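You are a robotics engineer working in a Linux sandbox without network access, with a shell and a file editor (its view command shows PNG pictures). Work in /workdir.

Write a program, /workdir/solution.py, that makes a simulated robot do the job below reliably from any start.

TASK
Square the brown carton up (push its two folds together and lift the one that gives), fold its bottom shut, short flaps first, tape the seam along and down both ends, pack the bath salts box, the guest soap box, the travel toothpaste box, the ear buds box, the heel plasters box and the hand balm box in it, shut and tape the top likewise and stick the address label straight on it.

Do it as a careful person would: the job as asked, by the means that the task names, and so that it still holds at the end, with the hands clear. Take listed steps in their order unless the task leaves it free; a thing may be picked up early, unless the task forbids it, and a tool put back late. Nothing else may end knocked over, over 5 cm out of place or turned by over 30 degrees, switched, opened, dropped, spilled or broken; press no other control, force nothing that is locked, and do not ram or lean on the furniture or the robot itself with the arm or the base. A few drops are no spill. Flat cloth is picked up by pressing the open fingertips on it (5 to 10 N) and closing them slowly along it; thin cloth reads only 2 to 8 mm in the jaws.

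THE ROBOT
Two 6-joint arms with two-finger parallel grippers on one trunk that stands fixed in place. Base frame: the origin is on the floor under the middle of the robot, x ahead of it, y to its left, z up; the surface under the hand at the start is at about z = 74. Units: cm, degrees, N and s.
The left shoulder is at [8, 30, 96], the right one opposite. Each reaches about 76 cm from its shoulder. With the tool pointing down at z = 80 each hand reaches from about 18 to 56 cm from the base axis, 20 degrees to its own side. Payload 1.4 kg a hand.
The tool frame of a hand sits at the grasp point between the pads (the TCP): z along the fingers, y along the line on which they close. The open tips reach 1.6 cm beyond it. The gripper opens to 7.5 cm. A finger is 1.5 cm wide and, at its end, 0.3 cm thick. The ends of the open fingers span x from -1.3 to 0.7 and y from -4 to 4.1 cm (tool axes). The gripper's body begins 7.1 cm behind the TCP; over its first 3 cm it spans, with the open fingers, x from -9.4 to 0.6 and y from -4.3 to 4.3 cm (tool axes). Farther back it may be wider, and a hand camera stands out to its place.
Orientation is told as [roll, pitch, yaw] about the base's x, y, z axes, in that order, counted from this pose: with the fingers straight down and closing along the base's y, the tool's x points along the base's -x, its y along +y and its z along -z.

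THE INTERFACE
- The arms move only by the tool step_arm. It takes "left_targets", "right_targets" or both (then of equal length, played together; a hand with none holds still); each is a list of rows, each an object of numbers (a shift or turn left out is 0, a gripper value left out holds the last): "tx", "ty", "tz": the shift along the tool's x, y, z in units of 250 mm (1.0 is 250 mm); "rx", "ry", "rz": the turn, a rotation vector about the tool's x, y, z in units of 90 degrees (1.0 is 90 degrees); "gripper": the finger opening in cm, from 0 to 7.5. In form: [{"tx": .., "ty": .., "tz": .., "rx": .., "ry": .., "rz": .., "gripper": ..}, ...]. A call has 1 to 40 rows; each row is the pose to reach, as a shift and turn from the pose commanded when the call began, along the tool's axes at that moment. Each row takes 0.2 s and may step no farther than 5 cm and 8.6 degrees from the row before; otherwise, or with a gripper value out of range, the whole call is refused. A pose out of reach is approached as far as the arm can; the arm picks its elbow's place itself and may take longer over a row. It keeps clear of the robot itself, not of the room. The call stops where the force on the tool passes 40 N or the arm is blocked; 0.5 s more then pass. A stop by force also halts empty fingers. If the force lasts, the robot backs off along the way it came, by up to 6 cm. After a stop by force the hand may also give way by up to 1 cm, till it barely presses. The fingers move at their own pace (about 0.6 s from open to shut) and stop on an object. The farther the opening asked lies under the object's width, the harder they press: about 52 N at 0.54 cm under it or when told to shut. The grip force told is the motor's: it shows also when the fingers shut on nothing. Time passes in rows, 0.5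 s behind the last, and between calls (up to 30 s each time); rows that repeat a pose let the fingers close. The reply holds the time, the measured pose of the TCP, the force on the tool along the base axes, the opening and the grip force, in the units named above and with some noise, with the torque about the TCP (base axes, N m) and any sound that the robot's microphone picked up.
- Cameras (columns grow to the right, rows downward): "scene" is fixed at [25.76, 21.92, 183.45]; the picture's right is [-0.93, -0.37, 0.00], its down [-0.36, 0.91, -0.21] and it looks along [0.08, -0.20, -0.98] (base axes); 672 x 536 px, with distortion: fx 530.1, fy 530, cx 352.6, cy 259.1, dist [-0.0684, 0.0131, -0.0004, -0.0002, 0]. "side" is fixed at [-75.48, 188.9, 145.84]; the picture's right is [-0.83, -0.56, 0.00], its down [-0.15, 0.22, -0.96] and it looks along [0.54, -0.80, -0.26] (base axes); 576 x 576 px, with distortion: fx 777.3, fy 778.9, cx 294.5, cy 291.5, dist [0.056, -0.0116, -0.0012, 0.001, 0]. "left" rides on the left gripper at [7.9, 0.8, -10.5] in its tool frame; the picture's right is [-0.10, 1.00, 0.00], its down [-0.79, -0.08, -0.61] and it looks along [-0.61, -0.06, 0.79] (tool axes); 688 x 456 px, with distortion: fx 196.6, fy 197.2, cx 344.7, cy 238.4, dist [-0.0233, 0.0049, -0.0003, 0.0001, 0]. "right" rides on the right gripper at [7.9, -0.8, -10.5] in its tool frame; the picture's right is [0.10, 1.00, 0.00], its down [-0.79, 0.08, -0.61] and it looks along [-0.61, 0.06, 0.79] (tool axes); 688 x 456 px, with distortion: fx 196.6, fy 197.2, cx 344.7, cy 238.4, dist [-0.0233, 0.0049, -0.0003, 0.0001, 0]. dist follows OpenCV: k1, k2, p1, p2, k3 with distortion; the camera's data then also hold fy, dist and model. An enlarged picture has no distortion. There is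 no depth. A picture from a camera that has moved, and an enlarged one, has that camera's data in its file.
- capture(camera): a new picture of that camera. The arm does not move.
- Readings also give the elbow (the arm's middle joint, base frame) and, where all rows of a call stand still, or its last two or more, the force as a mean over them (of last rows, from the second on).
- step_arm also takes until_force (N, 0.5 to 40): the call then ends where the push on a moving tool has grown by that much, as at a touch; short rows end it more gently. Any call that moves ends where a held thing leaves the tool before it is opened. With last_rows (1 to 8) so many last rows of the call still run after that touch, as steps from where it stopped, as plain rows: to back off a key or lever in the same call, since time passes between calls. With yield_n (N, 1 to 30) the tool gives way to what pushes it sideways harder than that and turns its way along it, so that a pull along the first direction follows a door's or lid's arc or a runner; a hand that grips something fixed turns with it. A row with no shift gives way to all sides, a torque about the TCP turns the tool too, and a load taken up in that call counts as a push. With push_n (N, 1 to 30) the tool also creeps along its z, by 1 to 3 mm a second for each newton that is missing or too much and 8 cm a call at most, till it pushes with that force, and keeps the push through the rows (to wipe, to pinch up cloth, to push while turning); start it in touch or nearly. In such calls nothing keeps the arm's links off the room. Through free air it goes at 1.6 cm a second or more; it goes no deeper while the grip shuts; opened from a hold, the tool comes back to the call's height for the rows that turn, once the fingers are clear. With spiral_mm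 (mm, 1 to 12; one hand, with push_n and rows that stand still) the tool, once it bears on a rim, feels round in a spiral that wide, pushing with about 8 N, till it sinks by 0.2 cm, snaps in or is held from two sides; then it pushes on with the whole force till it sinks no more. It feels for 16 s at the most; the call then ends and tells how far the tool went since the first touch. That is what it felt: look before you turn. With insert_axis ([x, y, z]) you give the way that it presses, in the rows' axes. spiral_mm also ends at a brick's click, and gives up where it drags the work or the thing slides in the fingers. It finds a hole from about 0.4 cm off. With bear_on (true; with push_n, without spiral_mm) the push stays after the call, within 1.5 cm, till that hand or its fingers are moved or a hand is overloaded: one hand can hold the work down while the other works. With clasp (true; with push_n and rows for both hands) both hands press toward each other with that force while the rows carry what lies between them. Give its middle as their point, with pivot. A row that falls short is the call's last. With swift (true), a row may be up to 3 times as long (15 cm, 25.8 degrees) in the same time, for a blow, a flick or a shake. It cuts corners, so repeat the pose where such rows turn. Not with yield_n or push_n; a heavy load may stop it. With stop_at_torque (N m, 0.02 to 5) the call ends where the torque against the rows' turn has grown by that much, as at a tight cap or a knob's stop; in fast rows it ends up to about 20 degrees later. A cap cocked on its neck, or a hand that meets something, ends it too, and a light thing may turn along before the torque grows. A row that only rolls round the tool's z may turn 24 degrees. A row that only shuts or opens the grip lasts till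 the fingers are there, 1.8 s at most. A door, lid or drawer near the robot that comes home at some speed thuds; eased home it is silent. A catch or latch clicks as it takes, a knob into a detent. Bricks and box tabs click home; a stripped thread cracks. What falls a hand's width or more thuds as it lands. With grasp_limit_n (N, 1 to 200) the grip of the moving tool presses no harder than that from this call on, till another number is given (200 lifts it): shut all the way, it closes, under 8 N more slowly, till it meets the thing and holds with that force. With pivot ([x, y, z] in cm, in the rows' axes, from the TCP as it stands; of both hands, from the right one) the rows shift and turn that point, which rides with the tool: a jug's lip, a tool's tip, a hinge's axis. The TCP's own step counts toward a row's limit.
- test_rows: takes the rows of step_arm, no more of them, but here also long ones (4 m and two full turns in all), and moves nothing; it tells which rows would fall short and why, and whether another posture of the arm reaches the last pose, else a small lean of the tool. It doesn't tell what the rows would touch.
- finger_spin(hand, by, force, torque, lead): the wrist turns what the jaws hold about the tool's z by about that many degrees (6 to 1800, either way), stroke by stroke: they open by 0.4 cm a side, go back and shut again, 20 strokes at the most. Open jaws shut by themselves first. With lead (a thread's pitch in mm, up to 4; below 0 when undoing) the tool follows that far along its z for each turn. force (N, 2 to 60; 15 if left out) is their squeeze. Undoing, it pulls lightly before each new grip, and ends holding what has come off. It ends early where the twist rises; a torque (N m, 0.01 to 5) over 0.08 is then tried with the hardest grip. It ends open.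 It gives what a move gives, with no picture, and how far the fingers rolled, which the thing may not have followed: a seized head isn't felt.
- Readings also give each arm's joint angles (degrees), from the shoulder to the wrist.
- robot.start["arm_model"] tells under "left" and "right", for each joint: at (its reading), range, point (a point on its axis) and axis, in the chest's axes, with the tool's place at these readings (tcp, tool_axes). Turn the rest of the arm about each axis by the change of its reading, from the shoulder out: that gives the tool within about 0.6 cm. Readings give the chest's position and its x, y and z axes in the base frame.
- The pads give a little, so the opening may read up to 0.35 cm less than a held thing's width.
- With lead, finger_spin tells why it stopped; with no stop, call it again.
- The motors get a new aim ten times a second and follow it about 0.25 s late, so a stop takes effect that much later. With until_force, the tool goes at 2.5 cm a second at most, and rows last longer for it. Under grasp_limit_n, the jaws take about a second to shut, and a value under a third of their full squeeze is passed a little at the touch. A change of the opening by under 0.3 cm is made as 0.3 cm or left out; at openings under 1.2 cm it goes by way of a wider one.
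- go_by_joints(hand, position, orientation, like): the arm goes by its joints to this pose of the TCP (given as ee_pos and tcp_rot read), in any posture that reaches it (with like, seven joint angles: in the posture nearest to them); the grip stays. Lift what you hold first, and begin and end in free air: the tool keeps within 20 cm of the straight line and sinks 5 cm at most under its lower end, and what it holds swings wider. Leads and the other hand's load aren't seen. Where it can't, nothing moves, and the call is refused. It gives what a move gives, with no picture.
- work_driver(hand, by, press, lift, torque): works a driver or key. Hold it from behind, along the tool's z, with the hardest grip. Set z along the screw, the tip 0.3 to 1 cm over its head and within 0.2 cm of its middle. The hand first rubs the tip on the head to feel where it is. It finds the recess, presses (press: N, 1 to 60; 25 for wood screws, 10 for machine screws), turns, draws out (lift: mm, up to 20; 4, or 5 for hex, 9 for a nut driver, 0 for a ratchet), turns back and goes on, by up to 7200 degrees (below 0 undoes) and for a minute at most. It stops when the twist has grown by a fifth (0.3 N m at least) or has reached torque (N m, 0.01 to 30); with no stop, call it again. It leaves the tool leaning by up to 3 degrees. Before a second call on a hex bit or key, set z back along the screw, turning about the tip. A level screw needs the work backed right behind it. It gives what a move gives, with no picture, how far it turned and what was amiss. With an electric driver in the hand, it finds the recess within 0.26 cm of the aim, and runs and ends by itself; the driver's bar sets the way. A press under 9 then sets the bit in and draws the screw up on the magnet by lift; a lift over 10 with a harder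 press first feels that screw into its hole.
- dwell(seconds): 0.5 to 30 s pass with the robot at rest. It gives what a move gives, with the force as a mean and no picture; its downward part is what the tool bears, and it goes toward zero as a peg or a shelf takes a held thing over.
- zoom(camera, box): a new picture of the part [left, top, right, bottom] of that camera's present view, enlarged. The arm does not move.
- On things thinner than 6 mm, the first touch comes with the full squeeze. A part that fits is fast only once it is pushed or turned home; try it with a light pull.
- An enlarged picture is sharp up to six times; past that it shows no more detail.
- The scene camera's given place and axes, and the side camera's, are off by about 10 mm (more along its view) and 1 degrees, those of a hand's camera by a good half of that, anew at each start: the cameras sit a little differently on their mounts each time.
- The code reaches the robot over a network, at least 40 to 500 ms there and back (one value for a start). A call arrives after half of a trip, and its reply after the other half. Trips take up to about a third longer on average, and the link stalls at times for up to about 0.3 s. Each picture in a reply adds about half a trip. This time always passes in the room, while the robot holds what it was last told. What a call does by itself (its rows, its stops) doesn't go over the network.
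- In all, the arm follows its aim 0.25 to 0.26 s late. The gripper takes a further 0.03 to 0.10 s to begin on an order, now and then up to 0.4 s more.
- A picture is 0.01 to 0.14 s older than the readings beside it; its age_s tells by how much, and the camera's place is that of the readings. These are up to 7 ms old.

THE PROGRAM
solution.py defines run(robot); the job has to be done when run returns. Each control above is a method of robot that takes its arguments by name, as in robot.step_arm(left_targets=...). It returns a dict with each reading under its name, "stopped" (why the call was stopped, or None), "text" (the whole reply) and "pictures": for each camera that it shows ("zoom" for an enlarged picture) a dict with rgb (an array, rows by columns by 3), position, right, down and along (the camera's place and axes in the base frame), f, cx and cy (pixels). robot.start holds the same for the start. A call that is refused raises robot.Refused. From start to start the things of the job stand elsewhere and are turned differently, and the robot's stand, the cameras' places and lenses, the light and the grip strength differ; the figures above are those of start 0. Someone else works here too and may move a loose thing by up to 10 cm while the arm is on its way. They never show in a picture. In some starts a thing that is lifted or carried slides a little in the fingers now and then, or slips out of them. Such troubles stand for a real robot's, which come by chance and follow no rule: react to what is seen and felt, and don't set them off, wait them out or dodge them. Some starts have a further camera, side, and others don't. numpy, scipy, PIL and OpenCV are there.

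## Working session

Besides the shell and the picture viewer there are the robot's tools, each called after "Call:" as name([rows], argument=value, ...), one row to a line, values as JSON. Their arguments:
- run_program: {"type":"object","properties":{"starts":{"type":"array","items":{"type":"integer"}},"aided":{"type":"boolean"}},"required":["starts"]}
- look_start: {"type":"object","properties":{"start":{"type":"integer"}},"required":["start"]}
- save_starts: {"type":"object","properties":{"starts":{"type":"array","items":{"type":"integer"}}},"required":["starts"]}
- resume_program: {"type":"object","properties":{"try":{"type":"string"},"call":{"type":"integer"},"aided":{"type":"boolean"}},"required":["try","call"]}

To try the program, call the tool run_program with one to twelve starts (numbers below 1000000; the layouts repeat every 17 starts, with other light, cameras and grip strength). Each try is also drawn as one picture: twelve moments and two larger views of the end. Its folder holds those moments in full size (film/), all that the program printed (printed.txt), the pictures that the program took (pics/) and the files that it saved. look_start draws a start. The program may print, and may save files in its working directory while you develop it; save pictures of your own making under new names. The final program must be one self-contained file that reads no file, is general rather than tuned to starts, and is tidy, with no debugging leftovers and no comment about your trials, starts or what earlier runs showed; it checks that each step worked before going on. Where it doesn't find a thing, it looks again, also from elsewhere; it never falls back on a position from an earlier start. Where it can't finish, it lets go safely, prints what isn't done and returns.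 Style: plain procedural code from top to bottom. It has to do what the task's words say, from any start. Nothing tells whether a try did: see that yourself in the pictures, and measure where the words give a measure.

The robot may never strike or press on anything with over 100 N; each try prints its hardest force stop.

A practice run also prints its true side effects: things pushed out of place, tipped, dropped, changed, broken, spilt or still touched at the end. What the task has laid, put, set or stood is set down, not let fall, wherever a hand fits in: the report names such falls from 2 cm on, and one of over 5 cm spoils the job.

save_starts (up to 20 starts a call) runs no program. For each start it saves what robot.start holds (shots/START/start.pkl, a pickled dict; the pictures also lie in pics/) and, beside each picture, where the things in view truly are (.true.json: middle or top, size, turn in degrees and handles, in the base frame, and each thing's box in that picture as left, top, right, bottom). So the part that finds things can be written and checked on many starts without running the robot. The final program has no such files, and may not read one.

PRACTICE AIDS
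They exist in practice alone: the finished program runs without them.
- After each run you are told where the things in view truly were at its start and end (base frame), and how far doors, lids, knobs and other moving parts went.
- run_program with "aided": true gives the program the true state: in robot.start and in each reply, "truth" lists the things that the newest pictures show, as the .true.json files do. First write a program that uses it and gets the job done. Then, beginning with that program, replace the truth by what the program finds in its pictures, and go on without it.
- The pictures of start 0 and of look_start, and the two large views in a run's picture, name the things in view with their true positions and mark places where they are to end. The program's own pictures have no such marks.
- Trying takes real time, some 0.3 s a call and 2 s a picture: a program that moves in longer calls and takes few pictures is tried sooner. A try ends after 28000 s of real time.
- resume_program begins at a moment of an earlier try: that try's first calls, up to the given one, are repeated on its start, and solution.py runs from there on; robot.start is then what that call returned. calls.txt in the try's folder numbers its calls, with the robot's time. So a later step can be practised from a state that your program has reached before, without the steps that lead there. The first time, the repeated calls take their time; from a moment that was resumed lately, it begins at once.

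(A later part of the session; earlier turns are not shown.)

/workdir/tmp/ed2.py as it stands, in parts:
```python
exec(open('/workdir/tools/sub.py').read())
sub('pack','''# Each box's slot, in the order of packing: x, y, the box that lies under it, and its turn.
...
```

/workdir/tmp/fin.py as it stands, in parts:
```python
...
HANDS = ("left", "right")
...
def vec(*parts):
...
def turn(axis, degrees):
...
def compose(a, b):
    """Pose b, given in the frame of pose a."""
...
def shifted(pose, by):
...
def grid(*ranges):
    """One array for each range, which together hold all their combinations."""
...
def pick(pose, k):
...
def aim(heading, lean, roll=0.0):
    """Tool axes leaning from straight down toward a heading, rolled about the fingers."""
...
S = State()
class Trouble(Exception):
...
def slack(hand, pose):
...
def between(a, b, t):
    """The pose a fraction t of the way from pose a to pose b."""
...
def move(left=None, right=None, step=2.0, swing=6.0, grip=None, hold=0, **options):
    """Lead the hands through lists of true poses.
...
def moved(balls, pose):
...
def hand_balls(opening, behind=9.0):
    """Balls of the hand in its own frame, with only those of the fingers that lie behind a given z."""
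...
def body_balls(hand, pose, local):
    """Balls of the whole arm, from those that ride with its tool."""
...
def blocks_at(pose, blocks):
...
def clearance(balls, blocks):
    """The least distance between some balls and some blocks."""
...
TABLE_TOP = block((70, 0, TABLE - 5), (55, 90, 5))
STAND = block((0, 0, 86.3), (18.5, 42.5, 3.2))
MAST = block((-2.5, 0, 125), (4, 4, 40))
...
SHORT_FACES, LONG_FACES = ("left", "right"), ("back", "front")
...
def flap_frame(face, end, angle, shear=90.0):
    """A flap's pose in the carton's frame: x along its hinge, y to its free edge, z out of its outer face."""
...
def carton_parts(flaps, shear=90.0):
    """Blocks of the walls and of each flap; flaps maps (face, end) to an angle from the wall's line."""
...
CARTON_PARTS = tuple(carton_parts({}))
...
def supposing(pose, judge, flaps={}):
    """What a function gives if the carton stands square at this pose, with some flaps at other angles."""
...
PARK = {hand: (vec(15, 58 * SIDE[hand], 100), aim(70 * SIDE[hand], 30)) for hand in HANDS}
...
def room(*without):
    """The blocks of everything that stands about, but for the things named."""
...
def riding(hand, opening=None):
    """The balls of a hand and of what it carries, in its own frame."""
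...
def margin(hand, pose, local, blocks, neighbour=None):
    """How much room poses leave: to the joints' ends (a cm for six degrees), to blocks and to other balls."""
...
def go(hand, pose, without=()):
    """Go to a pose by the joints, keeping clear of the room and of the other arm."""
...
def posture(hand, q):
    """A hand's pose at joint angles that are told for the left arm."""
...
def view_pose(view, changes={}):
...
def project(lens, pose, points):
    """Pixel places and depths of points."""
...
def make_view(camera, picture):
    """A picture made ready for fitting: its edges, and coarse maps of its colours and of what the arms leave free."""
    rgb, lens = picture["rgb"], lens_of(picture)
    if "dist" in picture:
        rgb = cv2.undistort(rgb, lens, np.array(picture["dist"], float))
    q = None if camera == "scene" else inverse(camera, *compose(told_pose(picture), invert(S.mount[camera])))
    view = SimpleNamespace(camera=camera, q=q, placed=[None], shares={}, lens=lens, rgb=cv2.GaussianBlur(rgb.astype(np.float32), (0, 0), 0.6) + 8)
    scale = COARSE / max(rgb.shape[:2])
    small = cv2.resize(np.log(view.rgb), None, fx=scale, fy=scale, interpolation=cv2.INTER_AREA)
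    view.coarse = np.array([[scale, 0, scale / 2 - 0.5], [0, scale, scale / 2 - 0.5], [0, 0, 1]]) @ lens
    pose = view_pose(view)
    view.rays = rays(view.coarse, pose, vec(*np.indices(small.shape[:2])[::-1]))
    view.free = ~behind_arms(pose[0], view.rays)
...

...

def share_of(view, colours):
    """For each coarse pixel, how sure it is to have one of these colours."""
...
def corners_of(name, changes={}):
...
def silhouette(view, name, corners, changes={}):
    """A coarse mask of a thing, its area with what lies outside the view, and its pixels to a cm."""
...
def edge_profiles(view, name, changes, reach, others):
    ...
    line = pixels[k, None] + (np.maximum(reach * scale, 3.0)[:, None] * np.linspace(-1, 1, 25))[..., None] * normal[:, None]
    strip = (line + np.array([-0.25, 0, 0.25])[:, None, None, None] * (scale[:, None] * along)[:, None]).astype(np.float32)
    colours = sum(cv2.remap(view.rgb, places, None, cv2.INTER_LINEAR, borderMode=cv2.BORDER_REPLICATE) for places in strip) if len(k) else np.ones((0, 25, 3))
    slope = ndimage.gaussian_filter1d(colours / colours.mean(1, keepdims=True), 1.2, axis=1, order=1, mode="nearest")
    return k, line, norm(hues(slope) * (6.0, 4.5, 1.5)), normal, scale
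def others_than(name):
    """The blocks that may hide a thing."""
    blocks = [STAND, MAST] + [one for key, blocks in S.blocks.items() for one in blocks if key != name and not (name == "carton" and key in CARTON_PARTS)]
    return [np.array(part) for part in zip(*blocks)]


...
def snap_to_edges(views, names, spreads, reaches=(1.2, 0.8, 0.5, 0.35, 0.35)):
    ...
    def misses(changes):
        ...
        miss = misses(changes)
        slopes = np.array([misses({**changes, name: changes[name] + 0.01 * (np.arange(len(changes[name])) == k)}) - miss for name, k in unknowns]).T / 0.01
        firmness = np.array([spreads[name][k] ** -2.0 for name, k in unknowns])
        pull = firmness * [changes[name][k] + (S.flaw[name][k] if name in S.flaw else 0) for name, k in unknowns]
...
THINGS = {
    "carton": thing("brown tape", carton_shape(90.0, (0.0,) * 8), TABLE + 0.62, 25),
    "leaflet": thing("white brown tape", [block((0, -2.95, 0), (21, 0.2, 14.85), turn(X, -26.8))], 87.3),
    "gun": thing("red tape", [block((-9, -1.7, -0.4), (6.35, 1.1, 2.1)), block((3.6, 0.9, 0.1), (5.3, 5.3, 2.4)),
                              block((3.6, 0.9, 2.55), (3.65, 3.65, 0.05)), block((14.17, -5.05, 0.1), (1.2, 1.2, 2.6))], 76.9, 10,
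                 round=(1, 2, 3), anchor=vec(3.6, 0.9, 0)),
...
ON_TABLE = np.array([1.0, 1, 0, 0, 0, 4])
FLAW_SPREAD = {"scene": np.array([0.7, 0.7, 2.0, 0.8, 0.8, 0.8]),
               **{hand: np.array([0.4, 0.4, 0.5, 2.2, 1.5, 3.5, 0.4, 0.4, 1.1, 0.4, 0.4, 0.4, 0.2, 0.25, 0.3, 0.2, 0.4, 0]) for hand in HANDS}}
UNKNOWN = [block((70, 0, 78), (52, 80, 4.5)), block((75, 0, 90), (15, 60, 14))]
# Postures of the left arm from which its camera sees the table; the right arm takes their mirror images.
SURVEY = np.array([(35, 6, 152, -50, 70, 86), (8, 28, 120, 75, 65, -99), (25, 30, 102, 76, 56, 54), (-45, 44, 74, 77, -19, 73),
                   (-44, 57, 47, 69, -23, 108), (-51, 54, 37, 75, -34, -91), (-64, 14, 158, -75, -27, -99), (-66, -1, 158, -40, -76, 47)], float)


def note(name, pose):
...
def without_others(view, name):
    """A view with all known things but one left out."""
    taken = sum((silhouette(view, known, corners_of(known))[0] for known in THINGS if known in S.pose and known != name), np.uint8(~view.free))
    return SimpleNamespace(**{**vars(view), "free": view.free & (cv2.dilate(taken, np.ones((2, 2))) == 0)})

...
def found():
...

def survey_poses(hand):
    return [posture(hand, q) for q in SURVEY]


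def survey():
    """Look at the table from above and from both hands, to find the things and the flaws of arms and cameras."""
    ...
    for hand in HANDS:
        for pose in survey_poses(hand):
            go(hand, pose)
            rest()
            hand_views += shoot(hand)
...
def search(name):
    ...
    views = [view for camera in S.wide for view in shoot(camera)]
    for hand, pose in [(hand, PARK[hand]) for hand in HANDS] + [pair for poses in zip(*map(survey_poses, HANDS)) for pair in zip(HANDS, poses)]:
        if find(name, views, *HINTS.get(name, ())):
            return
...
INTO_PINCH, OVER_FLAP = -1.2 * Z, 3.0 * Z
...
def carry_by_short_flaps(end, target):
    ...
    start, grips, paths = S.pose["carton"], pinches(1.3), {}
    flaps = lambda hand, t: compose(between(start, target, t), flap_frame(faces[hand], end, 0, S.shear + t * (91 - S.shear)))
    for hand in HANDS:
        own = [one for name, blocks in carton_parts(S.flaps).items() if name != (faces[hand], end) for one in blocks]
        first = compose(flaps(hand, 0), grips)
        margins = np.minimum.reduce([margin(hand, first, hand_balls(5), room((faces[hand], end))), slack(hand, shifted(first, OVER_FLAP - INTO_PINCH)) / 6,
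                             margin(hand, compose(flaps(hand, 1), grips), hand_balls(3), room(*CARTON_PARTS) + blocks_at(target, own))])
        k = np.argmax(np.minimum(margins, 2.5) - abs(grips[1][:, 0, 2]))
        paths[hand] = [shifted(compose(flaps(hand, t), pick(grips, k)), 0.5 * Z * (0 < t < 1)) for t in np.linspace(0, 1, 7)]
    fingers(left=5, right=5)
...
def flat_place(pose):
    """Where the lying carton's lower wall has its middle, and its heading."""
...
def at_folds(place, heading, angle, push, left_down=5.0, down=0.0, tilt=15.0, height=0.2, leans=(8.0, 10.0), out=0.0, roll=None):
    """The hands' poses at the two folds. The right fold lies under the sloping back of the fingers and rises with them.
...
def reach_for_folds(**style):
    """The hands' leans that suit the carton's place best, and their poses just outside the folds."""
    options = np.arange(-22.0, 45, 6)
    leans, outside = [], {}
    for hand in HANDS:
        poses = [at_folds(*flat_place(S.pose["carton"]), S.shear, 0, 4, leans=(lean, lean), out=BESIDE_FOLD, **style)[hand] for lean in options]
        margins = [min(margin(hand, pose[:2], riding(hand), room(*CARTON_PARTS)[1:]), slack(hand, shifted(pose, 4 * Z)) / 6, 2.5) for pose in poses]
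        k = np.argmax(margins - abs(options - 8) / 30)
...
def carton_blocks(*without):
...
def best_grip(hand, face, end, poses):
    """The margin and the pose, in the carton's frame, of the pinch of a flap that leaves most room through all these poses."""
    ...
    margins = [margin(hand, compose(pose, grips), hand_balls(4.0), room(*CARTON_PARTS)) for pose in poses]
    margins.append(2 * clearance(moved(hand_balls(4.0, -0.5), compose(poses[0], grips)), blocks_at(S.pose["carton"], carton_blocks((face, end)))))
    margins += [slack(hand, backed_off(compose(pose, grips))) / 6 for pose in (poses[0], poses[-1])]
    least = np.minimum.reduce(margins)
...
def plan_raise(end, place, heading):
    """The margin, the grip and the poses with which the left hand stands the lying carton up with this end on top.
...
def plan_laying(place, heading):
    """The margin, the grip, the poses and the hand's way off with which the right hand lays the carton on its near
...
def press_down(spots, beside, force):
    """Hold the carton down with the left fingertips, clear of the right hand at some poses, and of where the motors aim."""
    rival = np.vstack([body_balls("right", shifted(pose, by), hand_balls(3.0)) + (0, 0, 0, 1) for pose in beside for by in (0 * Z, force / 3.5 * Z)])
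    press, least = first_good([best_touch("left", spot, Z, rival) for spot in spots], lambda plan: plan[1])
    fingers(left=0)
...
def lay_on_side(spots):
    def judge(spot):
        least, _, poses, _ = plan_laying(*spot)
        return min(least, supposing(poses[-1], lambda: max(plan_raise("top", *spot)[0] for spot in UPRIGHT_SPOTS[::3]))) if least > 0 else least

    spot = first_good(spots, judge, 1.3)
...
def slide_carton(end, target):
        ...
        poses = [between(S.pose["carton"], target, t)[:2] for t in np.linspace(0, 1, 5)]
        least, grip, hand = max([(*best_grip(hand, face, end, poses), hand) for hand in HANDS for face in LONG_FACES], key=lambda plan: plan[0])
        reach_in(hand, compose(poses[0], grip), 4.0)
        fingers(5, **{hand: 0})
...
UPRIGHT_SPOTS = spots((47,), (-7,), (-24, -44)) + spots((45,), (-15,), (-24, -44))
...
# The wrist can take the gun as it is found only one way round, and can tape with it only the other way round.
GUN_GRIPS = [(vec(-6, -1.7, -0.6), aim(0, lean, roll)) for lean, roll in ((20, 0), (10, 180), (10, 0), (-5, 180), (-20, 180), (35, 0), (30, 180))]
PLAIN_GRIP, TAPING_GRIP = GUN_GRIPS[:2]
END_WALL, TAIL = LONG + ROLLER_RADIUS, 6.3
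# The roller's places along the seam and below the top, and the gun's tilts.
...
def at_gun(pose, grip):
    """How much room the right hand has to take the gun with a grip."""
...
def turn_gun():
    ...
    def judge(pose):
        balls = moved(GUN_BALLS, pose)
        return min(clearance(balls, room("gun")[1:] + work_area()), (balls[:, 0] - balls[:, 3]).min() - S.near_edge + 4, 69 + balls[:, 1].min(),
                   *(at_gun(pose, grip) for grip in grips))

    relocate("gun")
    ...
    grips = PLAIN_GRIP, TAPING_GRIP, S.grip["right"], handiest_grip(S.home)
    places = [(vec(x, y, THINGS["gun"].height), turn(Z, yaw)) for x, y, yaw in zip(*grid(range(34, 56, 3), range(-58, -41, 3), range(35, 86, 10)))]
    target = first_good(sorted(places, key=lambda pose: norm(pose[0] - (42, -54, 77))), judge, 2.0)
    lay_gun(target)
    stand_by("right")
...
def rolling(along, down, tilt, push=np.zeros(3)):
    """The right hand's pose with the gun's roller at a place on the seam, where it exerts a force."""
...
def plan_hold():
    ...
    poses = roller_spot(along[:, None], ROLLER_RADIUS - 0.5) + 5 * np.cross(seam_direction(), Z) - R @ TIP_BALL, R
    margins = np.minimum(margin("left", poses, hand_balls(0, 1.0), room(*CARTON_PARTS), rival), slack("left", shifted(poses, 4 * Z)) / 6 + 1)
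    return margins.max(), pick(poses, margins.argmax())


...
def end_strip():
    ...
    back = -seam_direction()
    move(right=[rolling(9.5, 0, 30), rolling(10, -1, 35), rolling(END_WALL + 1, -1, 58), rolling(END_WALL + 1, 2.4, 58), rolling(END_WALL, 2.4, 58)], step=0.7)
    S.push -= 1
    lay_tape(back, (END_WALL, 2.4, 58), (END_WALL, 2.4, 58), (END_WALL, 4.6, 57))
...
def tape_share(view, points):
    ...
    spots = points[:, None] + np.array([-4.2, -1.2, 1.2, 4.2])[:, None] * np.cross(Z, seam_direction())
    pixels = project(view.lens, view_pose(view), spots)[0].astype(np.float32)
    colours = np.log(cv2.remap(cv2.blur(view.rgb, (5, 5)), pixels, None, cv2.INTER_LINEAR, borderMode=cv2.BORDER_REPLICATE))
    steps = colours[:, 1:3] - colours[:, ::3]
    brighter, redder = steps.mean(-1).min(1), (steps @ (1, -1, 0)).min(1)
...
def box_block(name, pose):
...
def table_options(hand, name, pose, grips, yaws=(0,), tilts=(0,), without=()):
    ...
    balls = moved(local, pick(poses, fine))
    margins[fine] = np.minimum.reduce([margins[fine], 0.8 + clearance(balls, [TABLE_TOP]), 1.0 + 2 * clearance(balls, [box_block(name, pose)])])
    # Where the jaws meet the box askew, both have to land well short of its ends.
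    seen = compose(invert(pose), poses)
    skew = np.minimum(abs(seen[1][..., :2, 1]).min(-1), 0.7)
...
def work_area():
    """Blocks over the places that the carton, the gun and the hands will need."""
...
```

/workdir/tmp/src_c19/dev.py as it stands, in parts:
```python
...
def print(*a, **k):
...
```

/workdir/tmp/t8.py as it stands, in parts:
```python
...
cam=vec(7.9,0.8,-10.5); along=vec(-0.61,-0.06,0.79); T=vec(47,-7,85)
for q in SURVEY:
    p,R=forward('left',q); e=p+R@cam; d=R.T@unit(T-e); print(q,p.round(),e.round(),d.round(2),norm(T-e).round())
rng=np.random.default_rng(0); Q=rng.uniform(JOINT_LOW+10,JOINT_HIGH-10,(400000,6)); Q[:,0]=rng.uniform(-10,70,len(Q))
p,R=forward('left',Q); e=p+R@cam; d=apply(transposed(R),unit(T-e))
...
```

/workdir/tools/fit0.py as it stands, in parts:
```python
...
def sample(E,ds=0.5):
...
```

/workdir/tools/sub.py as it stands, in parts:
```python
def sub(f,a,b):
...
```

```bash
cd /workdir && cat > tmp/ed3.py <<'EOF'
exec(open('/workdir/tools/sub.py').read())
sub('see','''    view = SimpleNamespace(camera=camera, q=q, placed=[None], shares={}, lens=lens, rgb=cv2.GaussianBlur(rgb.astype(np.float32), (0, 0), 0.6) + 8)
''','''    view = SimpleNamespace(camera=camera, q=q, placed=[None], shares={}, lens=lens)
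    view.rgb = cv2.GaussianBlur(rgb.astype(np.float32), (0, 0), 0.6) + 8
''')
sub('see','''    colours = sum(cv2.remap(view.rgb, places, None, cv2.INTER_LINEAR, borderMode=cv2.BORDER_REPLICATE) for places in strip) if len(k) else np.ones((0, 25, 3))
''','''    colours = sum(sample(view.rgb, places) for places in strip) if len(k) else np.ones((0, 25, 3))
''')
sub('see','''def share_of(view, colours):''','''def sample(image, pixels):
    return cv2.remap(image, pixels.astype(np.float32), None, cv2.INTER_LINEAR, borderMode=cv2.BORDER_REPLICATE)


def share_of(view, colours):''')
sub('see','''    strip = (line + np.array([-0.25, 0, 0.25])[:, None, None, None] * (scale[:, None] * along)[:, None]).astype(np.float32)
''','''    strip = line + np.array([-0.25, 0, 0.25])[:, None, None, None] * (scale[:, None] * along)[:, None]
''')
sub('tape','''    pixels = project(view.lens, view_pose(view), spots)[0].astype(np.float32)
    colours = np.log(cv2.remap(cv2.blur(view.rgb, (5, 5)), pixels, None, cv2.INTER_LINEAR, borderMode=cv2.BORDER_REPLICATE))
''','''    colours = np.log(sample(cv2.blur(view.rgb, (5, 5)), project(view.lens, view_pose(view), spots)[0]))
''')
sub('see','''    blocks = [STAND, MAST] + [one for key, blocks in S.blocks.items() for one in blocks if key != name and not (name == "carton" and key in CARTON_PARTS)]
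    return [np.array(part) for part in zip(*blocks)]
''','''    return [np.array(part) for part in zip(*room(*CARTON_PARTS if name == "carton" else [name])[1:])]
''')
sub('see','''        slopes = np.array([misses({**changes, name: changes[name] + 0.01 * (np.arange(len(changes[name])) == k)}) - miss for name, k in unknowns]).T / 0.01
''','''        nudged = [{**changes, name: changes[name] + 0.01 * (np.arange(len(changes[name])) == k)} for name, k in unknowns]
        slopes = np.array([misses(one) - miss for one in nudged]).T / 0.01
''')
sub('find','''FLAW_SPREAD = {"scene": np.array([0.7, 0.7, 2.0, 0.8, 0.8, 0.8]),
               **{hand: np.array([0.4, 0.4, 0.5, 2.2, 1.5, 3.5, 0.4, 0.4, 1.1, 0.4, 0.4, 0.4, 0.2, 0.25, 0.3, 0.2, 0.4, 0]) for hand in HANDS}}
''','''ARM_SPREAD = np.array([0.4, 0.4, 0.5, 2.2, 1.5, 3.5, 0.4, 0.4, 1.1, 0.4, 0.4, 0.4, 0.2, 0.25, 0.3, 0.2, 0.4, 0])
FLAW_SPREAD = {"scene": np.array([0.7, 0.7, 2.0, 0.8, 0.8, 0.8]), "left": ARM_SPREAD, "right": ARM_SPREAD}
''')
sub('find','''SURVEY = np.array([(35, 6, 152, -50, 70, 86), (8, 28, 120, 75, 65, -99), (25, 30, 102, 76, 56, 54), (-45, 44, 74, 77, -19, 73),
                   (-44, 57, 47, 69, -23, 108), (-51, 54, 37, 75, -34, -91), (-64, 14, 158, -75, -27, -99), (-66, -1, 158, -40, -76, 47)], float)
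''','''SURVEY = np.array([(35, 6, 152, -50, 70, 86), (8, 28, 120, 75, 65, -99), (25, 30, 102, 76, 56, 54),
                   (-45, 44, 74, 77, -19, 73), (-44, 57, 47, 69, -23, 108), (-51, 54, 37, 75, -34, -91),
                   (-64, 14, 158, -75, -27, -99), (-66, -1, 158, -40, -76, 47)], float)
''')
sub('find','''    taken = sum((silhouette(view, known, corners_of(known))[0] for known in THINGS if known in S.pose and known != name), np.uint8(~view.free))
''','''    taken = sum((silhouette(view, known, corners_of(known))[0] for known in found() if known != name), np.uint8(~view.free))
''')
sub('find','''    for hand, pose in [(hand, PARK[hand]) for hand in HANDS] + [pair for poses in zip(*map(survey_poses, HANDS)) for pair in zip(HANDS, poses)]:
''','''    for hand, pose in [*PARK.items()] + [(hand, posture(hand, q)) for q in SURVEY for hand in HANDS]:
''')
sub('find','''def survey_poses(hand):
    return [posture(hand, q) for q in SURVEY]


''','')
sub('find','''        for pose in survey_poses(hand):
            go(hand, pose)
''','''        for q in SURVEY:
            go(hand, posture(hand, q))
''')
sub('fold','''        margins = np.minimum.reduce([margin(hand, first, hand_balls(5), room((faces[hand], end))), slack(hand, shifted(first, OVER_FLAP - INTO_PINCH)) / 6,
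                             margin(hand, compose(flaps(hand, 1), grips), hand_balls(3), room(*CARTON_PARTS) + blocks_at(target, own))])
''','''        margins = np.minimum.reduce([margin(hand, first, hand_balls(5), room((faces[hand], end))),
                                     margin(hand, last, hand_balls(3), room(*CARTON_PARTS) + blocks_at(target, own)),
                                     slack(hand, shifted(first, OVER_FLAP - INTO_PINCH)) / 6])
''')
sub('fold','''    flaps = lambda hand, t: compose(between(start, target, t), flap_frame(faces[hand], end, 0, S.shear + t * (91 - S.shear)))
    for hand in HANDS:
        own = [one for name, blocks in carton_parts(S.flaps).items() if name != (faces[hand], end) for one in blocks]
        first = compose(flaps(hand, 0), grips)
''','''
    def flap_at(hand, t):
        return compose(between(start, target, t), flap_frame(faces[hand], end, 0, S.shear + t * (91 - S.shear)))

    for hand in HANDS:
        own = [one for name, blocks in carton_parts(S.flaps).items() if name != (faces[hand], end) for one in blocks]
        first, last = (compose(flap_at(hand, t), grips) for t in (0, 1))
''')
sub('fold','compose(flaps(hand, t), pick(grips, k))','compose(flap_at(hand, t), pick(grips, k))')
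sub('square','''    options = np.arange(-22.0, 45, 6)
    leans, outside = [], {}
''','''    options, place = np.arange(-22.0, 45, 6), flat_place(S.pose["carton"])
    leans, outside, blocks = [], {}, room(*CARTON_PARTS)[1:]
''')
sub('square','''at_folds(*flat_place(S.pose["carton"]), S.shear, 0, 4, leans=(lean, lean)''','''at_folds(*place, S.shear, 0, 4, leans=(lean, lean)''')
sub('square','''riding(hand), room(*CARTON_PARTS)[1:]), slack''','''riding(hand), blocks), slack''')
sub('turn','''    margins.append(2 * clearance(moved(hand_balls(4.0, -0.5), compose(poses[0], grips)), blocks_at(S.pose["carton"], carton_blocks((face, end)))))
''','''    rest_of_it = blocks_at(S.pose["carton"], carton_blocks((face, end)))
    margins.append(2 * clearance(moved(hand_balls(4.0, -0.5), compose(poses[0], grips)), rest_of_it))
''')
sub('turn','''    rival = np.vstack([body_balls("right", shifted(pose, by), hand_balls(3.0)) + (0, 0, 0, 1) for pose in beside for by in (0 * Z, force / 3.5 * Z)])
''','''    rival = np.vstack([body_balls("right", shifted(pose, up * Z), hand_balls(3.0)) + (0, 0, 0, 1)
                       for pose in beside for up in (0, force / 3.5)])
''')
sub('turn','''    def judge(spot):
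        least, _, poses, _ = plan_laying(*spot)
        return min(least, supposing(poses[-1], lambda: max(plan_raise("top", *spot)[0] for spot in UPRIGHT_SPOTS[::3]))) if least > 0 else least
''','''    def raising():
        return max(plan_raise("top", *spot)[0] for spot in UPRIGHT_SPOTS[::3])

    def judge(spot):
        least, _, poses, _ = plan_laying(*spot)
        return min(least, supposing(poses[-1], raising)) if least > 0 else least
''')
sub('turn','''        least, grip, hand = max([(*best_grip(hand, face, end, poses), hand) for hand in HANDS for face in LONG_FACES], key=lambda plan: plan[0])
''','''        plans = [(*best_grip(hand, face, end, poses), hand) for hand in HANDS for face in LONG_FACES]
        least, grip, hand = max(plans, key=lambda plan: plan[0])
''')
sub('tape','''GUN_GRIPS = [(vec(-6, -1.7, -0.6), aim(0, lean, roll)) for lean, roll in ((20, 0), (10, 180), (10, 0), (-5, 180), (-20, 180), (35, 0), (30, 180))]
''','''GUN_GRIPS = [(vec(-6, -1.7, -0.6), aim(0, lean, roll))
             for lean, roll in ((20, 0), (10, 180), (10, 0), (-5, 180), (-20, 180), (35, 0), (30, 180))]
''')
sub('tape','''        return min(clearance(balls, room("gun")[1:] + work_area()), (balls[:, 0] - balls[:, 3]).min() - S.near_edge + 4, 69 + balls[:, 1].min(),
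                   *(at_gun(pose, grip) for grip in grips))
''','''        to_edges = (balls[:, 0] - balls[:, 3]).min() - S.near_edge + 4, 69 + balls[:, 1].min()
        return min(clearance(balls, room("gun")[1:] + work_area()), *to_edges, *(at_gun(pose, grip) for grip in grips))
''')
sub('tape','''    places = [(vec(x, y, THINGS["gun"].height), turn(Z, yaw)) for x, y, yaw in zip(*grid(range(34, 56, 3), range(-58, -41, 3), range(35, 86, 10)))]
''','''    places = [(vec(x, y, THINGS["gun"].height), turn(Z, yaw))
              for x, y, yaw in zip(*grid(range(34, 56, 3), range(-58, -41, 3), range(35, 86, 10)))]
''')
sub('tape','''    margins = np.minimum(margin("left", poses, hand_balls(0, 1.0), room(*CARTON_PARTS), rival), slack("left", shifted(poses, 4 * Z)) / 6 + 1)
''','''    margins = np.minimum(margin("left", poses, hand_balls(0, 1.0), room(*CARTON_PARTS), rival),
                         slack("left", shifted(poses, 4 * Z)) / 6 + 1)
''')
sub('tape','''    move(right=[rolling(9.5, 0, 30), rolling(10, -1, 35), rolling(END_WALL + 1, -1, 58), rolling(END_WALL + 1, 2.4, 58), rolling(END_WALL, 2.4, 58)], step=0.7)
''','''    over_the_edge = (9.5, 0, 30), (10, -1, 35), (END_WALL + 1, -1, 58), (END_WALL + 1, 2.4, 58), (END_WALL, 2.4, 58)
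    move(right=[rolling(*stage) for stage in over_the_edge], step=0.7)
''')
sub('pack','''    margins[fine] = np.minimum.reduce([margins[fine], 0.8 + clearance(balls, [TABLE_TOP]), 1.0 + 2 * clearance(balls, [box_block(name, pose)])])
''','''    margins[fine] = np.minimum.reduce([margins[fine], 0.8 + clearance(balls, [TABLE_TOP]),
                                       1.0 + 2 * clearance(balls, [box_block(name, pose)])])
''')
EOF
python3 tmp/ed3.py; grep -n "survey_poses" src/*.py exp/all.py
cat > final.py <<'EOF'
#!/usr/bin/env python3
"""final.py -> solution.py without the dev parts"""
import ast, re, sys
parts = open('src/ORDER').read().split()
src = ''.join(open(f'src/{p}.py').read() for p in parts)
lines = [line for line in src.splitlines(True) if not re.match(r'\s*dbg\(', line)]
for f in ast.parse(''.join(lines)).body:
    if isinstance(f, ast.FunctionDef):
        names = [n for n in ast.walk(f) if isinstance(n, ast.Name)]
        read = {n.id for n in names if isinstance(n.ctx, ast.Load)}
        for n in sorted(names, key=lambda n: -n.col_offset):
            if isinstance(n.ctx, ast.Store) and n.id not in read and n.id != '_':
                l = lines[n.lineno - 1]
                lines[n.lineno - 1] = l[:n.col_offset] + '_' + l[n.end_col_offset:]
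src = ''.join(lines)
out = sys.argv[1] if len(sys.argv) > 1 else 'solution.py'
open(out, 'w').write(src)
compile(src, out, 'exec')
print(len(src.splitlines()), 'lines', 'dbg' in src)
EOF
grep -n "# final" src/*.py; python3 final.py tmp/fin.py; python3 tools/unused.py tmp/fin.py; cat exp/all.py; sed -n '/^def run_steps/,/^def print/p' src/dev.py
```

```text
2927 lines False
unused []
twice []
imports unused []
long lines 0 140
def main():
    run_steps()
def run_steps(until=None):
    """dev: the steps one after the other, with a checkpoint after each"""
    if 'step' not in S.__dict__:
        begin_seeing(); S.step = 0
    while S.step < (until or len(STEPS)):
        what, step, *args = STEPS[S.step]
        t = time.process_time()
        if not attempt(step, *args):
            say('GAVE UP', what); return
        if S.step == 0: print(errors()); REC.clear()
        S.step += 1
        print(f'DONE {what} cpu {time.process_time() - t:.0f}', end=' '); checkpoint(f'{S.step:02d}')
    snap('9999', S.pose['carton'][0], 34, ('scene',))
    say('ALL DONE')


say = print


def print(*a, **k):
```

```bash
cd /workdir && python3 build.py exp/all.py
```

```text
(no output)
```

Call:
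run_program(starts=[103,105,109,113,118,107,110,115,104,106,114,116], aided=true)

```text
start 103: the program ran to its end; ended at 2328 s after 1002 calls; force stops 0; side effects: none; picture: runs/122_start103/film.png
truly, at the start (base frame, cm): brown carton middle [48.7, 7.1, 74.2], turned -86.0 degrees; bath salts box middle [40.3, 48.9, 76.0], turned -84.0 degrees; brown carton inside top [44.2, 6.7, 81.8], turned -86.0 degrees; guest soap box middle [49.9, 40.6, 75.5], turned 144.0 degrees; travel toothpaste box middle [69.3, 14.7, 75.4], turned -65.0 degrees; ear buds box middle [69.6, -2.4, 75.9], turned -159.0 degrees; heel plasters box middle [45.1, 27.2, 75.2], turned 50.0 degrees; hand balm box middle [56.5, -26.3, 76.0], turned 57.0 degrees; address label middle [61.7, 40.8, 81.5], turned -101.0 degrees; brown carton back bottom flap middle [40.9, -8.5, 75.1], turned to 0.0 degrees (shut 90.0, open 0.0); brown carton right bottom flap middle [41.5, -12.0, 74.4], turned to -0.0 degrees (shut 90.0, open 0.0); brown carton back wall middle [49.7, -7.9, 75.1], turned to 178.0 degrees (shut 90.0, open 0.0); brown carton front bottom flap middle [39.8, 6.4, 74.2], turned to 0.0 degrees (shut 90.0, open 0.0); brown carton left bottom flap middle [40.0, 10.0, 74.8], turned to 0.0 degrees (shut 90.0, open 0.0); brown carton left wall middle [48.4, 10.6, 74.8], turned to 2.0 degrees (shut 90.0, open 0.0); brown carton back top flap middle [58.6, -7.3, 75.1], turned to 0.0 degrees (shut 90.0, open 0.0)
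truly, at the end (base frame, cm): brown carton middle [52.0, -1.4, 79.2], turned -30.0 degrees; bath salts box middle [48.5, -4.8, 76.6], turned -32.0 degrees; brown carton inside top [48.2, -8.1, 74.8], turned -30.0 degrees; guest soap box middle [53.3, -13.1, 76.2], turned 146.0 degrees; travel toothpaste box middle [42.5, -9.3, 76.2], turned 152.0 degrees; ear buds box middle [50.2, -6.4, 80.4], turned 59.0 degrees; heel plasters box middle [56.4, -8.1, 75.9], turned -32.0 degrees; hand balm box middle [45.7, -12.5, 79.3], turned 152.0 degrees; address label middle [50.1, -5.0, 84.5], turned -119.0 degrees; red tape gun middle [51.9, -39.8, 76.9], turned -8.0 degrees; brown carton back wall middle [44.8, -15.0, 79.2], turned to 92.0 degrees (shut 90.0, open 0.0); brown carton back top flap middle [46.7, -11.7, 84.3], turned to 90.3 degrees (shut 90.0, open 0.0); brown carton right top flap middle [54.7, -12.0, 83.9], turned to 90.0 degrees (shut 90.0, open 0.0); brown carton left top flap middle [42.0, -4.5, 83.9], turned to 90.0 degrees (shut 90.0, open 0.0); label feeder middle [64.2, 40.3, 77.7], turned -101.0 degrees; brown carton back bottom flap middle [46.7, -11.7, 74.2], turned to 90.0 degrees (shut 90.0, open 0.0)
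truly, parts that move: brown carton back bottom flap turns from 90 (shut) to 0 (open) degrees: 0 at the start, -11.4 to 90.3 on the way, 90 at the end; brown carton right bottom flap turns from 90 (shut) to 0 (open) degrees: -0 at the start, -0.1 to 149 on the way, 89.7 at the end; brown carton back wall turns from 90 (shut) to 0 (open) degrees: 178 at the start, 49.1 to 178 on the way, 92 at the end; brown carton front bottom flap turns from 90 (shut) to 0 (open) degrees: 0 at the start, -1.5 to 90.3 on the way, 90 at the end; brown carton left bottom flap turns from 90 (shut) to 0 (open) degrees: 0 at the start, -0.5 to 146.3 on the way, 89.7 at the end; brown carton left wall turns from 90 (shut) to 0 (open) degrees: 2 at the start, 2 to 130.9 on the way, 88 at the end; brown carton back top flap turns from 90 (shut) to 0 (open) degrees: 0 at the start, -4.7 to 90.3 on the way, 90.3 at the end; brown carton left top flap turns from 90 (shut) to 0 (open) degrees: 0 at the start, 0 to 132.3 on the way, 90 at the end
566 pack the guest soap box Trouble: the guest soap box has moved
657 pack the hand balm box Trouble: a move was stopped
ALL DONE

start 105: the program ran to its end; ended at 2729 s after 1203 calls; force stops 0; side effects: none; picture: runs/122_start105/film.png
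truly, at the start (base frame, cm): brown carton middle [43.6, 1.1, 74.2], turned -86.0 degrees; bath salts box middle [46.0, 23.7, 76.0], turned 5.0 degrees; brown carton inside top [39.2, 0.8, 81.8], turned -86.0 degrees; guest soap box middle [47.3, 33.7, 75.5], turned 4.0 degrees; travel toothpaste box middle [63.1, 9.1, 75.4], turned -94.0 degrees; ear buds box middle [66.1, -11.2, 75.9], turned 135.0 degrees; heel plasters box middle [33.7, 30.7, 75.2], turned 24.0 degrees; hand balm box middle [33.7, -32.5, 76.0], turned 17.0 degrees; address label middle [58.7, 35.6, 81.5], turned -112.0 degrees; brown carton back bottom flap middle [35.7, -14.4, 75.1], turned to 0.0 degrees (shut 90.0, open 0.0); brown carton front bottom flap middle [34.8, 0.6, 74.2], turned to 0.0 degrees (shut 90.0, open 0.0); brown carton right bottom flap middle [36.4, -17.9, 74.4], turned to -0.0 degrees (shut 90.0, open 0.0); brown carton left bottom flap middle [34.9, 4.1, 74.8], turned to 0.0 degrees (shut 90.0, open 0.0); brown carton back wall middle [44.6, -13.8, 75.1], turned to 178.0 degrees (shut 90.0, open 0.0); brown carton right wall middle [44.8, -17.4, 74.4], turned to 2.0 degrees (shut 90.0, open 0.0); brown carton left wall middle [43.4, 4.6, 74.8], turned to 2.0 degrees (shut 90.0, open 0.0)
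truly, at the end (base frame, cm): brown carton middle [50.4, -13.2, 79.3], turned -52.0 degrees; bath salts box middle [45.9, -15.0, 76.6], turned 123.0 degrees; brown carton inside top [44.3, -17.9, 74.8], turned -52.0 degrees; guest soap box middle [46.7, -24.7, 76.2], turned -56.0 degrees; travel toothpaste box middle [38.9, -16.3, 76.2], turned 127.0 degrees; ear buds box middle [47.0, -18.8, 80.3], turned 24.0 degrees; heel plasters box middle [51.7, -21.3, 75.9], turned -53.0 degrees; hand balm box middle [40.3, -20.8, 79.3], turned 128.0 degrees; address label middle [58.7, 35.6, 81.5], turned -112.0 degrees; brown carton back top flap middle [36.5, -24.3, 87.3], turned to -38.3 degrees (shut 90.0, open 0.0); brown carton right top flap middle [49.1, -24.2, 85.7], turned to 61.7 degrees (shut 90.0, open 0.0); brown carton back wall middle [38.4, -22.8, 79.2], turned to 91.1 degrees (shut 90.0, open 0.0); brown carton right wall middle [51.2, -26.9, 79.3], turned to 88.9 degrees (shut 90.0, open 0.0); brown carton left top flap middle [39.8, -12.1, 84.8], turned to 77.4 degrees (shut 90.0, open 0.0); brown carton front top flap middle [50.2, -13.3, 88.2], turned to 2.2 degrees (shut 90.0, open 0.0); red tape gun middle [42.8, -55.7, 76.9], turned 36.0 degrees
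truly, parts that move: brown carton back bottom flap turns from 90 (shut) to 0 (open) degrees: 0 at the start, -12.8 to 90.4 on the way, 89.9 at the end; brown carton front bottom flap turns from 90 (shut) to 0 (open) degrees: 0 at the start, -1.5 to 90.4 on the way, 89.9 at the end; brown carton right bottom flap turns from 90 (shut) to 0 (open) degrees: -0 at the start, -0 to 151.6 on the way, 89.7 at the end; brown carton left bottom flap turns from 90 (shut) to 0 (open) degrees: 0 at the start, 0 to 151.5 on the way, 89.7 at the end; brown carton back wall turns from 90 (shut) to 0 (open) degrees: 178 at the start, 45 to 178 on the way, 91.1 at the end; brown carton right wall turns from 90 (shut) to 0 (open) degrees: 2 at the start, 2 to 135 on the way, 88.9 at the end; brown carton left wall turns from 90 (shut) to 0 (open) degrees: 2 at the start, 2 to 135 on the way, 88.5 at the end; brown carton left top flap turns from 90 (shut) to 0 (open) degrees: 0 at the start, 0 to 131.7 on the way, 77.4 at the end
474 pack the heel plasters box Trouble: the heel plasters box has moved
solution.py:3101: RuntimeWarning: invalid value encountered in arccos
  return f"(hd {heading_of(z):.0f} lean {np.degrees(np.arccos(-z[2])):.0f} q {joints_at(hand, P)[3:].round(0)})"
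833 fold the long top flaps Trouble: the long flaps stand too far open
943 fold the long top flaps Trouble: the long flaps stand too far open
1002 fold the long top flaps Trouble: a move was stopped
1091 fold the long top flaps Trouble: a move was stopped
1182 fold the long top flaps Trouble: a move was stopped
GAVE UP fold the long top flaps

start 109: the program ran to its end; ended at 2184 s after 938 calls; force stops 0; side effects: none; picture: runs/122_start109/film.png
truly, at the start (base frame, cm): brown carton middle [38.1, 9.2, 74.2], turned -78.0 degrees; bath salts box middle [40.6, 51.7, 76.0], turned -42.0 degrees; brown carton inside top [33.7, 8.3, 81.8], turned -78.0 degrees; guest soap box middle [27.6, 51.5, 75.5], turned -87.0 degrees; travel toothpaste box middle [55.1, 23.8, 75.4], turned -69.0 degrees; ear buds box middle [63.3, -14.5, 75.9], turned 100.0 degrees; heel plasters box middle [32.1, 32.9, 75.2], turned 76.0 degrees; hand balm box middle [45.9, -24.6, 76.0], turned 106.0 degrees; address label middle [55.3, 41.4, 81.5], turned -101.0 degrees; red tape gun middle [46.8, -38.3, 76.9], turned -5.0 degrees; brown carton left bottom flap middle [29.0, 10.9, 74.8], turned to 0.0 degrees (shut 90.0, open 0.0); brown carton left wall middle [37.4, 12.7, 74.8], turned to 2.0 degrees (shut 90.0, open 0.0); brown carton front bottom flap middle [29.4, 7.4, 74.2], turned to 0.0 degrees (shut 90.0, open 0.0); brown carton left top flap middle [45.7, 14.4, 74.8], turned to 0.0 degrees (shut 90.0, open 0.0); brown carton front top flap middle [46.8, 11.1, 74.2], turned to 0.0 degrees (shut 90.0, open 0.0); brown carton right bottom flap middle [33.6, -10.6, 74.4], turned to -0.0 degrees (shut 90.0, open 0.0)
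truly, at the end (base frame, cm): brown carton middle [52.6, -1.8, 79.2], turned -28.0 degrees; bath salts box middle [49.1, -5.6, 76.6], turned 151.0 degrees; brown carton inside top [49.1, -8.6, 74.8], turned -28.0 degrees; guest soap box middle [54.2, -13.9, 76.2], turned 149.0 degrees; travel toothpaste box middle [43.5, -9.5, 76.2], turned 147.0 degrees; ear buds box middle [50.0, -6.3, 80.4], turned 62.0 degrees; heel plasters box middle [57.2, -8.6, 75.9], turned -29.0 degrees; hand balm box middle [46.8, -13.0, 79.3], turned -27.0 degrees; address label middle [51.0, -5.3, 84.5], turned -118.0 degrees; red tape gun middle [47.2, -38.6, 76.9], turned -5.0 degrees; brown carton back wall middle [45.9, -15.7, 79.2], turned to 91.8 degrees (shut 90.0, open 0.0); brown carton back top flap middle [47.7, -12.3, 84.3], turned to 90.3 degrees (shut 90.0, open 0.0); label feeder middle [57.8, 40.9, 77.7], turned -101.0 degrees; brown carton right top flap middle [55.8, -12.3, 83.9], turned to 90.0 degrees (shut 90.0, open 0.0); brown carton left top flap middle [42.8, -5.3, 83.9], turned to 90.0 degrees (shut 90.0, open 0.0); brown carton back bottom flap middle [47.7, -12.3, 74.2], turned to 90.0 degrees (shut 90.0, open 0.0)
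truly, parts that move: brown carton left bottom flap turns from 90 (shut) to 0 (open) degrees: 0 at the start, 0 to 144.7 on the way, 89.7 at the end; brown carton left wall turns from 90 (shut) to 0 (open) degrees: 2 at the start, 2 to 135 on the way, 88.2 at the end; brown carton front bottom flap turns from 90 (shut) to 0 (open) degrees: 0 at the start, -0.4 to 90.3 on the way, 90 at the end; brown carton left top flap turns from 90 (shut) to 0 (open) degrees: 0 at the start, 0 to 131.1 on the way, 90 at the end; brown carton front top flap turns from 90 (shut) to 0 (open) degrees: 0 at the start, -1.9 to 90.3 on the way, 90.3 at the end; brown carton right bottom flap turns from 90 (shut) to 0 (open) degrees: -0 at the start, -0 to 149.9 on the way, 89.7 at the end; brown carton back bottom flap turns from 90 (shut) to 0 (open) degrees: 0 at the start, -11.9 to 90.3 on the way, 90 at the end; brown carton back wall turns from 90 (shut) to 0 (open) degrees: 178 at the start, 45 to 178 on the way, 91.8 at the end
ALL DONE

start 113: the program ran to its end; ended at 2346 s after 920 calls; force stops 0; side effects: none; picture: runs/122_start113/film.png
truly, at the start (base frame, cm): brown carton middle [35.5, 11.6, 74.2], turned -84.0 degrees; bath salts box middle [33.5, 51.9, 76.0], turned 146.0 degrees; brown carton inside top [31.0, 11.1, 81.8], turned -84.0 degrees; guest soap box middle [32.4, 29.2, 75.5], turned 80.0 degrees; travel toothpaste box middle [34.2, 39.9, 75.4], turned 15.0 degrees; ear buds box middle [57.7, 4.2, 75.9], turned -167.0 degrees; heel plasters box middle [56.2, 21.4, 75.2], turned 22.0 degrees; hand balm box middle [26.8, -19.7, 76.0], turned 92.0 degrees; address label middle [50.1, 34.9, 81.5], turned -89.0 degrees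; brown carton back bottom flap middle [28.3, -4.3, 75.1], turned to 0.0 degrees (shut 90.0, open 0.0); brown carton back wall middle [37.2, -3.3, 75.1], turned to 178.0 degrees (shut 90.0, open 0.0); brown carton front bottom flap middle [26.6, 10.6, 74.2], turned to 0.0 degrees (shut 90.0, open 0.0); brown carton left bottom flap middle [26.6, 14.1, 74.8], turned to 0.0 degrees (shut 90.0, open 0.0); brown carton left wall middle [35.1, 15.1, 74.8], turned to 2.0 degrees (shut 90.0, open 0.0); brown carton back top flap middle [46.0, -2.3, 75.1], turned to 0.0 degrees (shut 90.0, open 0.0); brown carton front top flap middle [44.3, 12.6, 74.2], turned to 0.0 degrees (shut 90.0, open 0.0)
truly, at the end (base frame, cm): brown carton middle [52.4, -1.4, 79.2], turned -28.0 degrees; bath salts box middle [49.1, -4.7, 76.6], turned -33.0 degrees; brown carton inside top [48.8, -8.2, 74.8], turned -28.0 degrees; guest soap box middle [54.1, -12.5, 76.2], turned -36.0 degrees; travel toothpaste box middle [43.3, -9.1, 76.1], turned 154.0 degrees; ear buds box middle [49.8, -5.7, 80.4], turned -119.0 degrees; heel plasters box middle [57.1, -7.5, 75.9], turned -30.0 degrees; hand balm box middle [46.4, -12.4, 79.5], turned 152.0 degrees; address label middle [50.8, -5.0, 84.5], turned -119.0 degrees; red tape gun middle [45.1, -36.0, 76.9], turned 21.0 degrees; label feeder middle [52.7, 34.9, 77.7], turned -89.0 degrees; brown carton back wall middle [45.6, -15.2, 79.2], turned to 92.0 degrees (shut 90.0, open 0.0); brown carton back top flap middle [47.4, -11.8, 84.3], turned to 90.3 degrees (shut 90.0, open 0.0); brown carton right top flap middle [55.4, -11.9, 83.9], turned to 90.0 degrees (shut 90.0, open 0.0); brown carton left top flap middle [42.5, -4.7, 83.9], turned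 to 90.0 degrees (shut 90.0, open 0.0); brown carton back bottom flap middle [47.4, -11.8, 74.2], turned to 90.0 degrees (shut 90.0, open 0.0)
truly, parts that move: brown carton back bottom flap turns from 90 (shut) to 0 (open) degrees: 0 at the start, -11.1 to 90.4 on the way, 90 at the end; brown carton back wall turns from 90 (shut) to 0 (open) degrees: 178 at the start, 49.1 to 178 on the way, 92 at the end; brown carton front bottom flap turns from 90 (shut) to 0 (open) degrees: 0 at the start, -0.9 to 90.4 on the way, 90 at the end; brown carton left bottom flap turns from 90 (shut) to 0 (open) degrees: 0 at the start, 0 to 152.2 on the way, 89.7 at the end; brown carton left wall turns from 90 (shut) to 0 (open) degrees: 2 at the start, 2 to 130.9 on the way, 88 at the end; brown carton back top flap turns from 90 (shut) to 0 (open) degrees: 0 at the start, -4.8 to 90.3 on the way, 90.3 at the end; brown carton front top flap turns from 90 (shut) to 0 (open) degrees: 0 at the start, -1.4 to 90.3 on the way, 90.3 at the end; brown carton left top flap turns from 90 (shut) to 0 (open) degrees: 0 at the start, 0 to 131.4 on the way, 90 at the end
ALL DONE

start 118: the program ran to its end; ended at 2134 s after 947 calls; force stops 0; side effects: none; picture: runs/122_start118/film.png
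truly, at the start (base frame, cm): brown carton middle [36.6, 10.4, 74.2], turned -105.0 degrees; bath salts box middle [34.6, 58.5, 76.0], turned 52.0 degrees; brown carton inside top [32.3, 11.6, 81.8], turned -105.0 degrees; guest soap box middle [25.4, 31.3, 75.5], turned -176.0 degrees; travel toothpaste box middle [51.7, 30.1, 75.4], turned -143.0 degrees; ear buds box middle [52.4, -9.7, 75.9], turned -122.0 degrees; heel plasters box middle [28.2, 44.5, 75.2], turned -124.0 degrees; hand balm box middle [24.6, -22.5, 76.0], turned 33.0 degrees; address label middle [44.9, 44.3, 81.5], turned -85.0 degrees; brown carton back bottom flap middle [24.1, -1.7, 75.1], turned to 0.0 degrees (shut 90.0, open 0.0); brown carton front bottom flap middle [28.0, 12.8, 74.2], turned to 0.0 degrees (shut 90.0, open 0.0); brown carton back wall middle [32.7, -4.0, 75.1], turned to 178.0 degrees (shut 90.0, open 0.0); brown carton left bottom flap middle [29.3, 16.0, 74.8], turned to 0.0 degrees (shut 90.0, open 0.0); label feeder middle [47.5, 44.5, 77.7], turned -85.0 degrees; brown carton left wall middle [37.5, 13.8, 74.8], turned to 2.0 degrees (shut 90.0, open 0.0); brown carton back top flap middle [41.2, -6.3, 75.1], turned to 0.0 degrees (shut 90.0, open 0.0)
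truly, at the end (base frame, cm): brown carton middle [50.9, -6.4, 79.2], turned -32.0 degrees; bath salts box middle [47.5, -9.7, 76.6], turned 153.0 degrees; brown carton inside top [46.9, -12.9, 74.8], turned -32.0 degrees; guest soap box middle [50.8, -18.3, 76.2], turned 149.0 degrees; travel toothpaste box middle [41.2, -13.0, 76.1], turned -36.0 degrees; ear buds box middle [47.8, -10.9, 80.4], turned -121.0 degrees; heel plasters box middle [54.9, -13.7, 75.9], turned 148.0 degrees; address label middle [73.3, 7.2, 95.4], turned -114.0 degrees; brown carton back top flap middle [45.2, -16.4, 84.3], turned to 90.2 degrees (shut 90.0, open 0.0); label feeder middle [47.5, 44.5, 77.7], turned -85.0 degrees; brown carton back wall middle [43.2, -19.7, 79.2], turned to 91.9 degrees (shut 90.0, open 0.0); brown carton right top flap middle [53.3, -17.0, 83.9], turned to 90.1 degrees (shut 90.0, open 0.0); red tape gun middle [43.2, -55.1, 76.9], turned 34.0 degrees; brown carton left top flap middle [40.8, -9.1, 83.9], turned to 90.0 degrees (shut 90.0, open 0.0); brown carton front top flap middle [48.9, -9.6, 84.3], turned to 90.3 degrees (shut 90.0, open 0.0); brown carton back bottom flap middle [45.2, -16.4, 74.2], turned to 90.0 degrees (shut 90.0, open 0.0)
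truly, parts that move: brown carton back bottom flap turns from 90 (shut) to 0 (open) degrees: 0 at the start, -12 to 90.4 on the way, 90 at the end; brown carton front bottom flap turns from 90 (shut) to 0 (open) degrees: 0 at the start, -1.3 to 90.3 on the way, 90 at the end; brown carton back wall turns from 90 (shut) to 0 (open) degrees: 178 at the start, 45 to 178 on the way, 91.9 at the end; brown carton left bottom flap turns from 90 (shut) to 0 (open) degrees: 0 at the start, -0.1 to 143.8 on the way, 89.7 at the end; brown carton left wall turns from 90 (shut) to 0 (open) degrees: 2 at the start, 2 to 135 on the way, 88.1 at the end; brown carton back top flap turns from 90 (shut) to 0 (open) degrees: 0 at the start, -3 to 90.3 on the way, 90.2 at the end; brown carton front top flap turns from 90 (shut) to 0 (open) degrees: 0 at the start, -1.4 to 90.3 on the way, 90.3 at the end; brown carton left top flap turns from 90 (shut) to 0 (open) degrees: 0 at the start, 0 to 131.1 on the way, 90 at the end
868 stick the label on Trouble: a move was stopped
901 stick the label on Trouble: the label does not lie straight on the carton
914 stick the label on Trouble: the label does not lie straight on the carton
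927 stick the label on Trouble: the label does not lie straight on the carton
940 stick the label on Trouble: the label does not lie straight on the carton
GAVE UP stick the label on

start 107: the program ran to its end; ended at 1548 s after 752 calls; force stops 0; side effects: parcel left is still touched; picture: runs/122_start107/film.png
truly, at the start (base frame, cm): brown carton middle [50.3, 3.5, 74.2], turned -90.0 degrees; bath salts box middle [52.3, 31.6, 76.0], turned -140.0 degrees; brown carton inside top [45.8, 3.5, 81.8], turned -90.0 degrees; guest soap box middle [43.6, 20.6, 75.5], turned 149.0 degrees; travel toothpaste box middle [70.2, 3.2, 75.4], turned -93.0 degrees; ear buds box middle [60.4, -30.4, 75.9], turned 28.0 degrees; heel plasters box middle [54.5, 46.1, 75.2], turned -149.0 degrees; hand balm box middle [46.7, -31.2, 76.0], turned -75.0 degrees; address label middle [69.8, 25.5, 81.5], turned -74.0 degrees; brown carton back bottom flap middle [41.3, -11.5, 75.1], turned to 0.0 degrees (shut 90.0, open 0.0); brown carton front bottom flap middle [41.4, 3.5, 74.2], turned to 0.0 degrees (shut 90.0, open 0.0); brown carton left bottom flap middle [41.8, 7.0, 74.8], turned to 0.0 degrees (shut 90.0, open 0.0); brown carton back wall middle [50.2, -11.5, 75.1], turned to 178.0 degrees (shut 90.0, open 0.0); brown carton left wall middle [50.3, 7.0, 74.8], turned to 2.0 degrees (shut 90.0, open 0.0); brown carton back top flap middle [59.1, -11.5, 75.1], turned to 0.0 degrees (shut 90.0, open 0.0); brown carton front top flap middle [59.1, 3.5, 74.2], turned to 0.0 degrees (shut 90.0, open 0.0)
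truly, at the end (base frame, cm): brown carton middle [26.9, 24.8, 88.7], turned 0.0 degrees; bath salts box middle [52.3, 31.6, 76.0], turned -140.0 degrees; brown carton inside top [28.8, 29.3, 81.3], turned 0.0 degrees; guest soap box middle [40.2, 40.1, 75.5], turned -164.0 degrees; travel toothpaste box middle [39.5, 51.7, 75.4], turned 32.0 degrees; ear buds box middle [63.2, -36.1, 75.9], turned -1.0 degrees; heel plasters box middle [54.5, 46.1, 75.2], turned -149.0 degrees; hand balm box middle [55.3, -55.5, 76.0], turned -28.0 degrees; address label middle [69.8, 25.5, 81.5], turned -74.0 degrees; brown carton front bottom flap middle [27.7, 32.2, 85.8], turned to 52.7 degrees (shut 90.0, open 0.0); brown carton left bottom flap middle [21.4, 29.1, 79.3], turned to 95.8 degrees (shut 90.0, open 0.0); brown carton back bottom flap middle [29.4, 32.3, 76.6], turned to 51.6 degrees (shut 90.0, open 0.0); brown carton right bottom flap middle [35.6, 29.6, 83.2], turned to 88.7 degrees (shut 90.0, open 0.0); brown carton left wall middle [17.7, 24.8, 78.5], turned to 92.3 degrees (shut 90.0, open 0.0); red tape gun middle [46.0, -50.4, 76.9], turned 59.0 degrees; brown carton right wall middle [39.4, 24.8, 83.9], turned to 92.3 degrees (shut 90.0, open 0.0)
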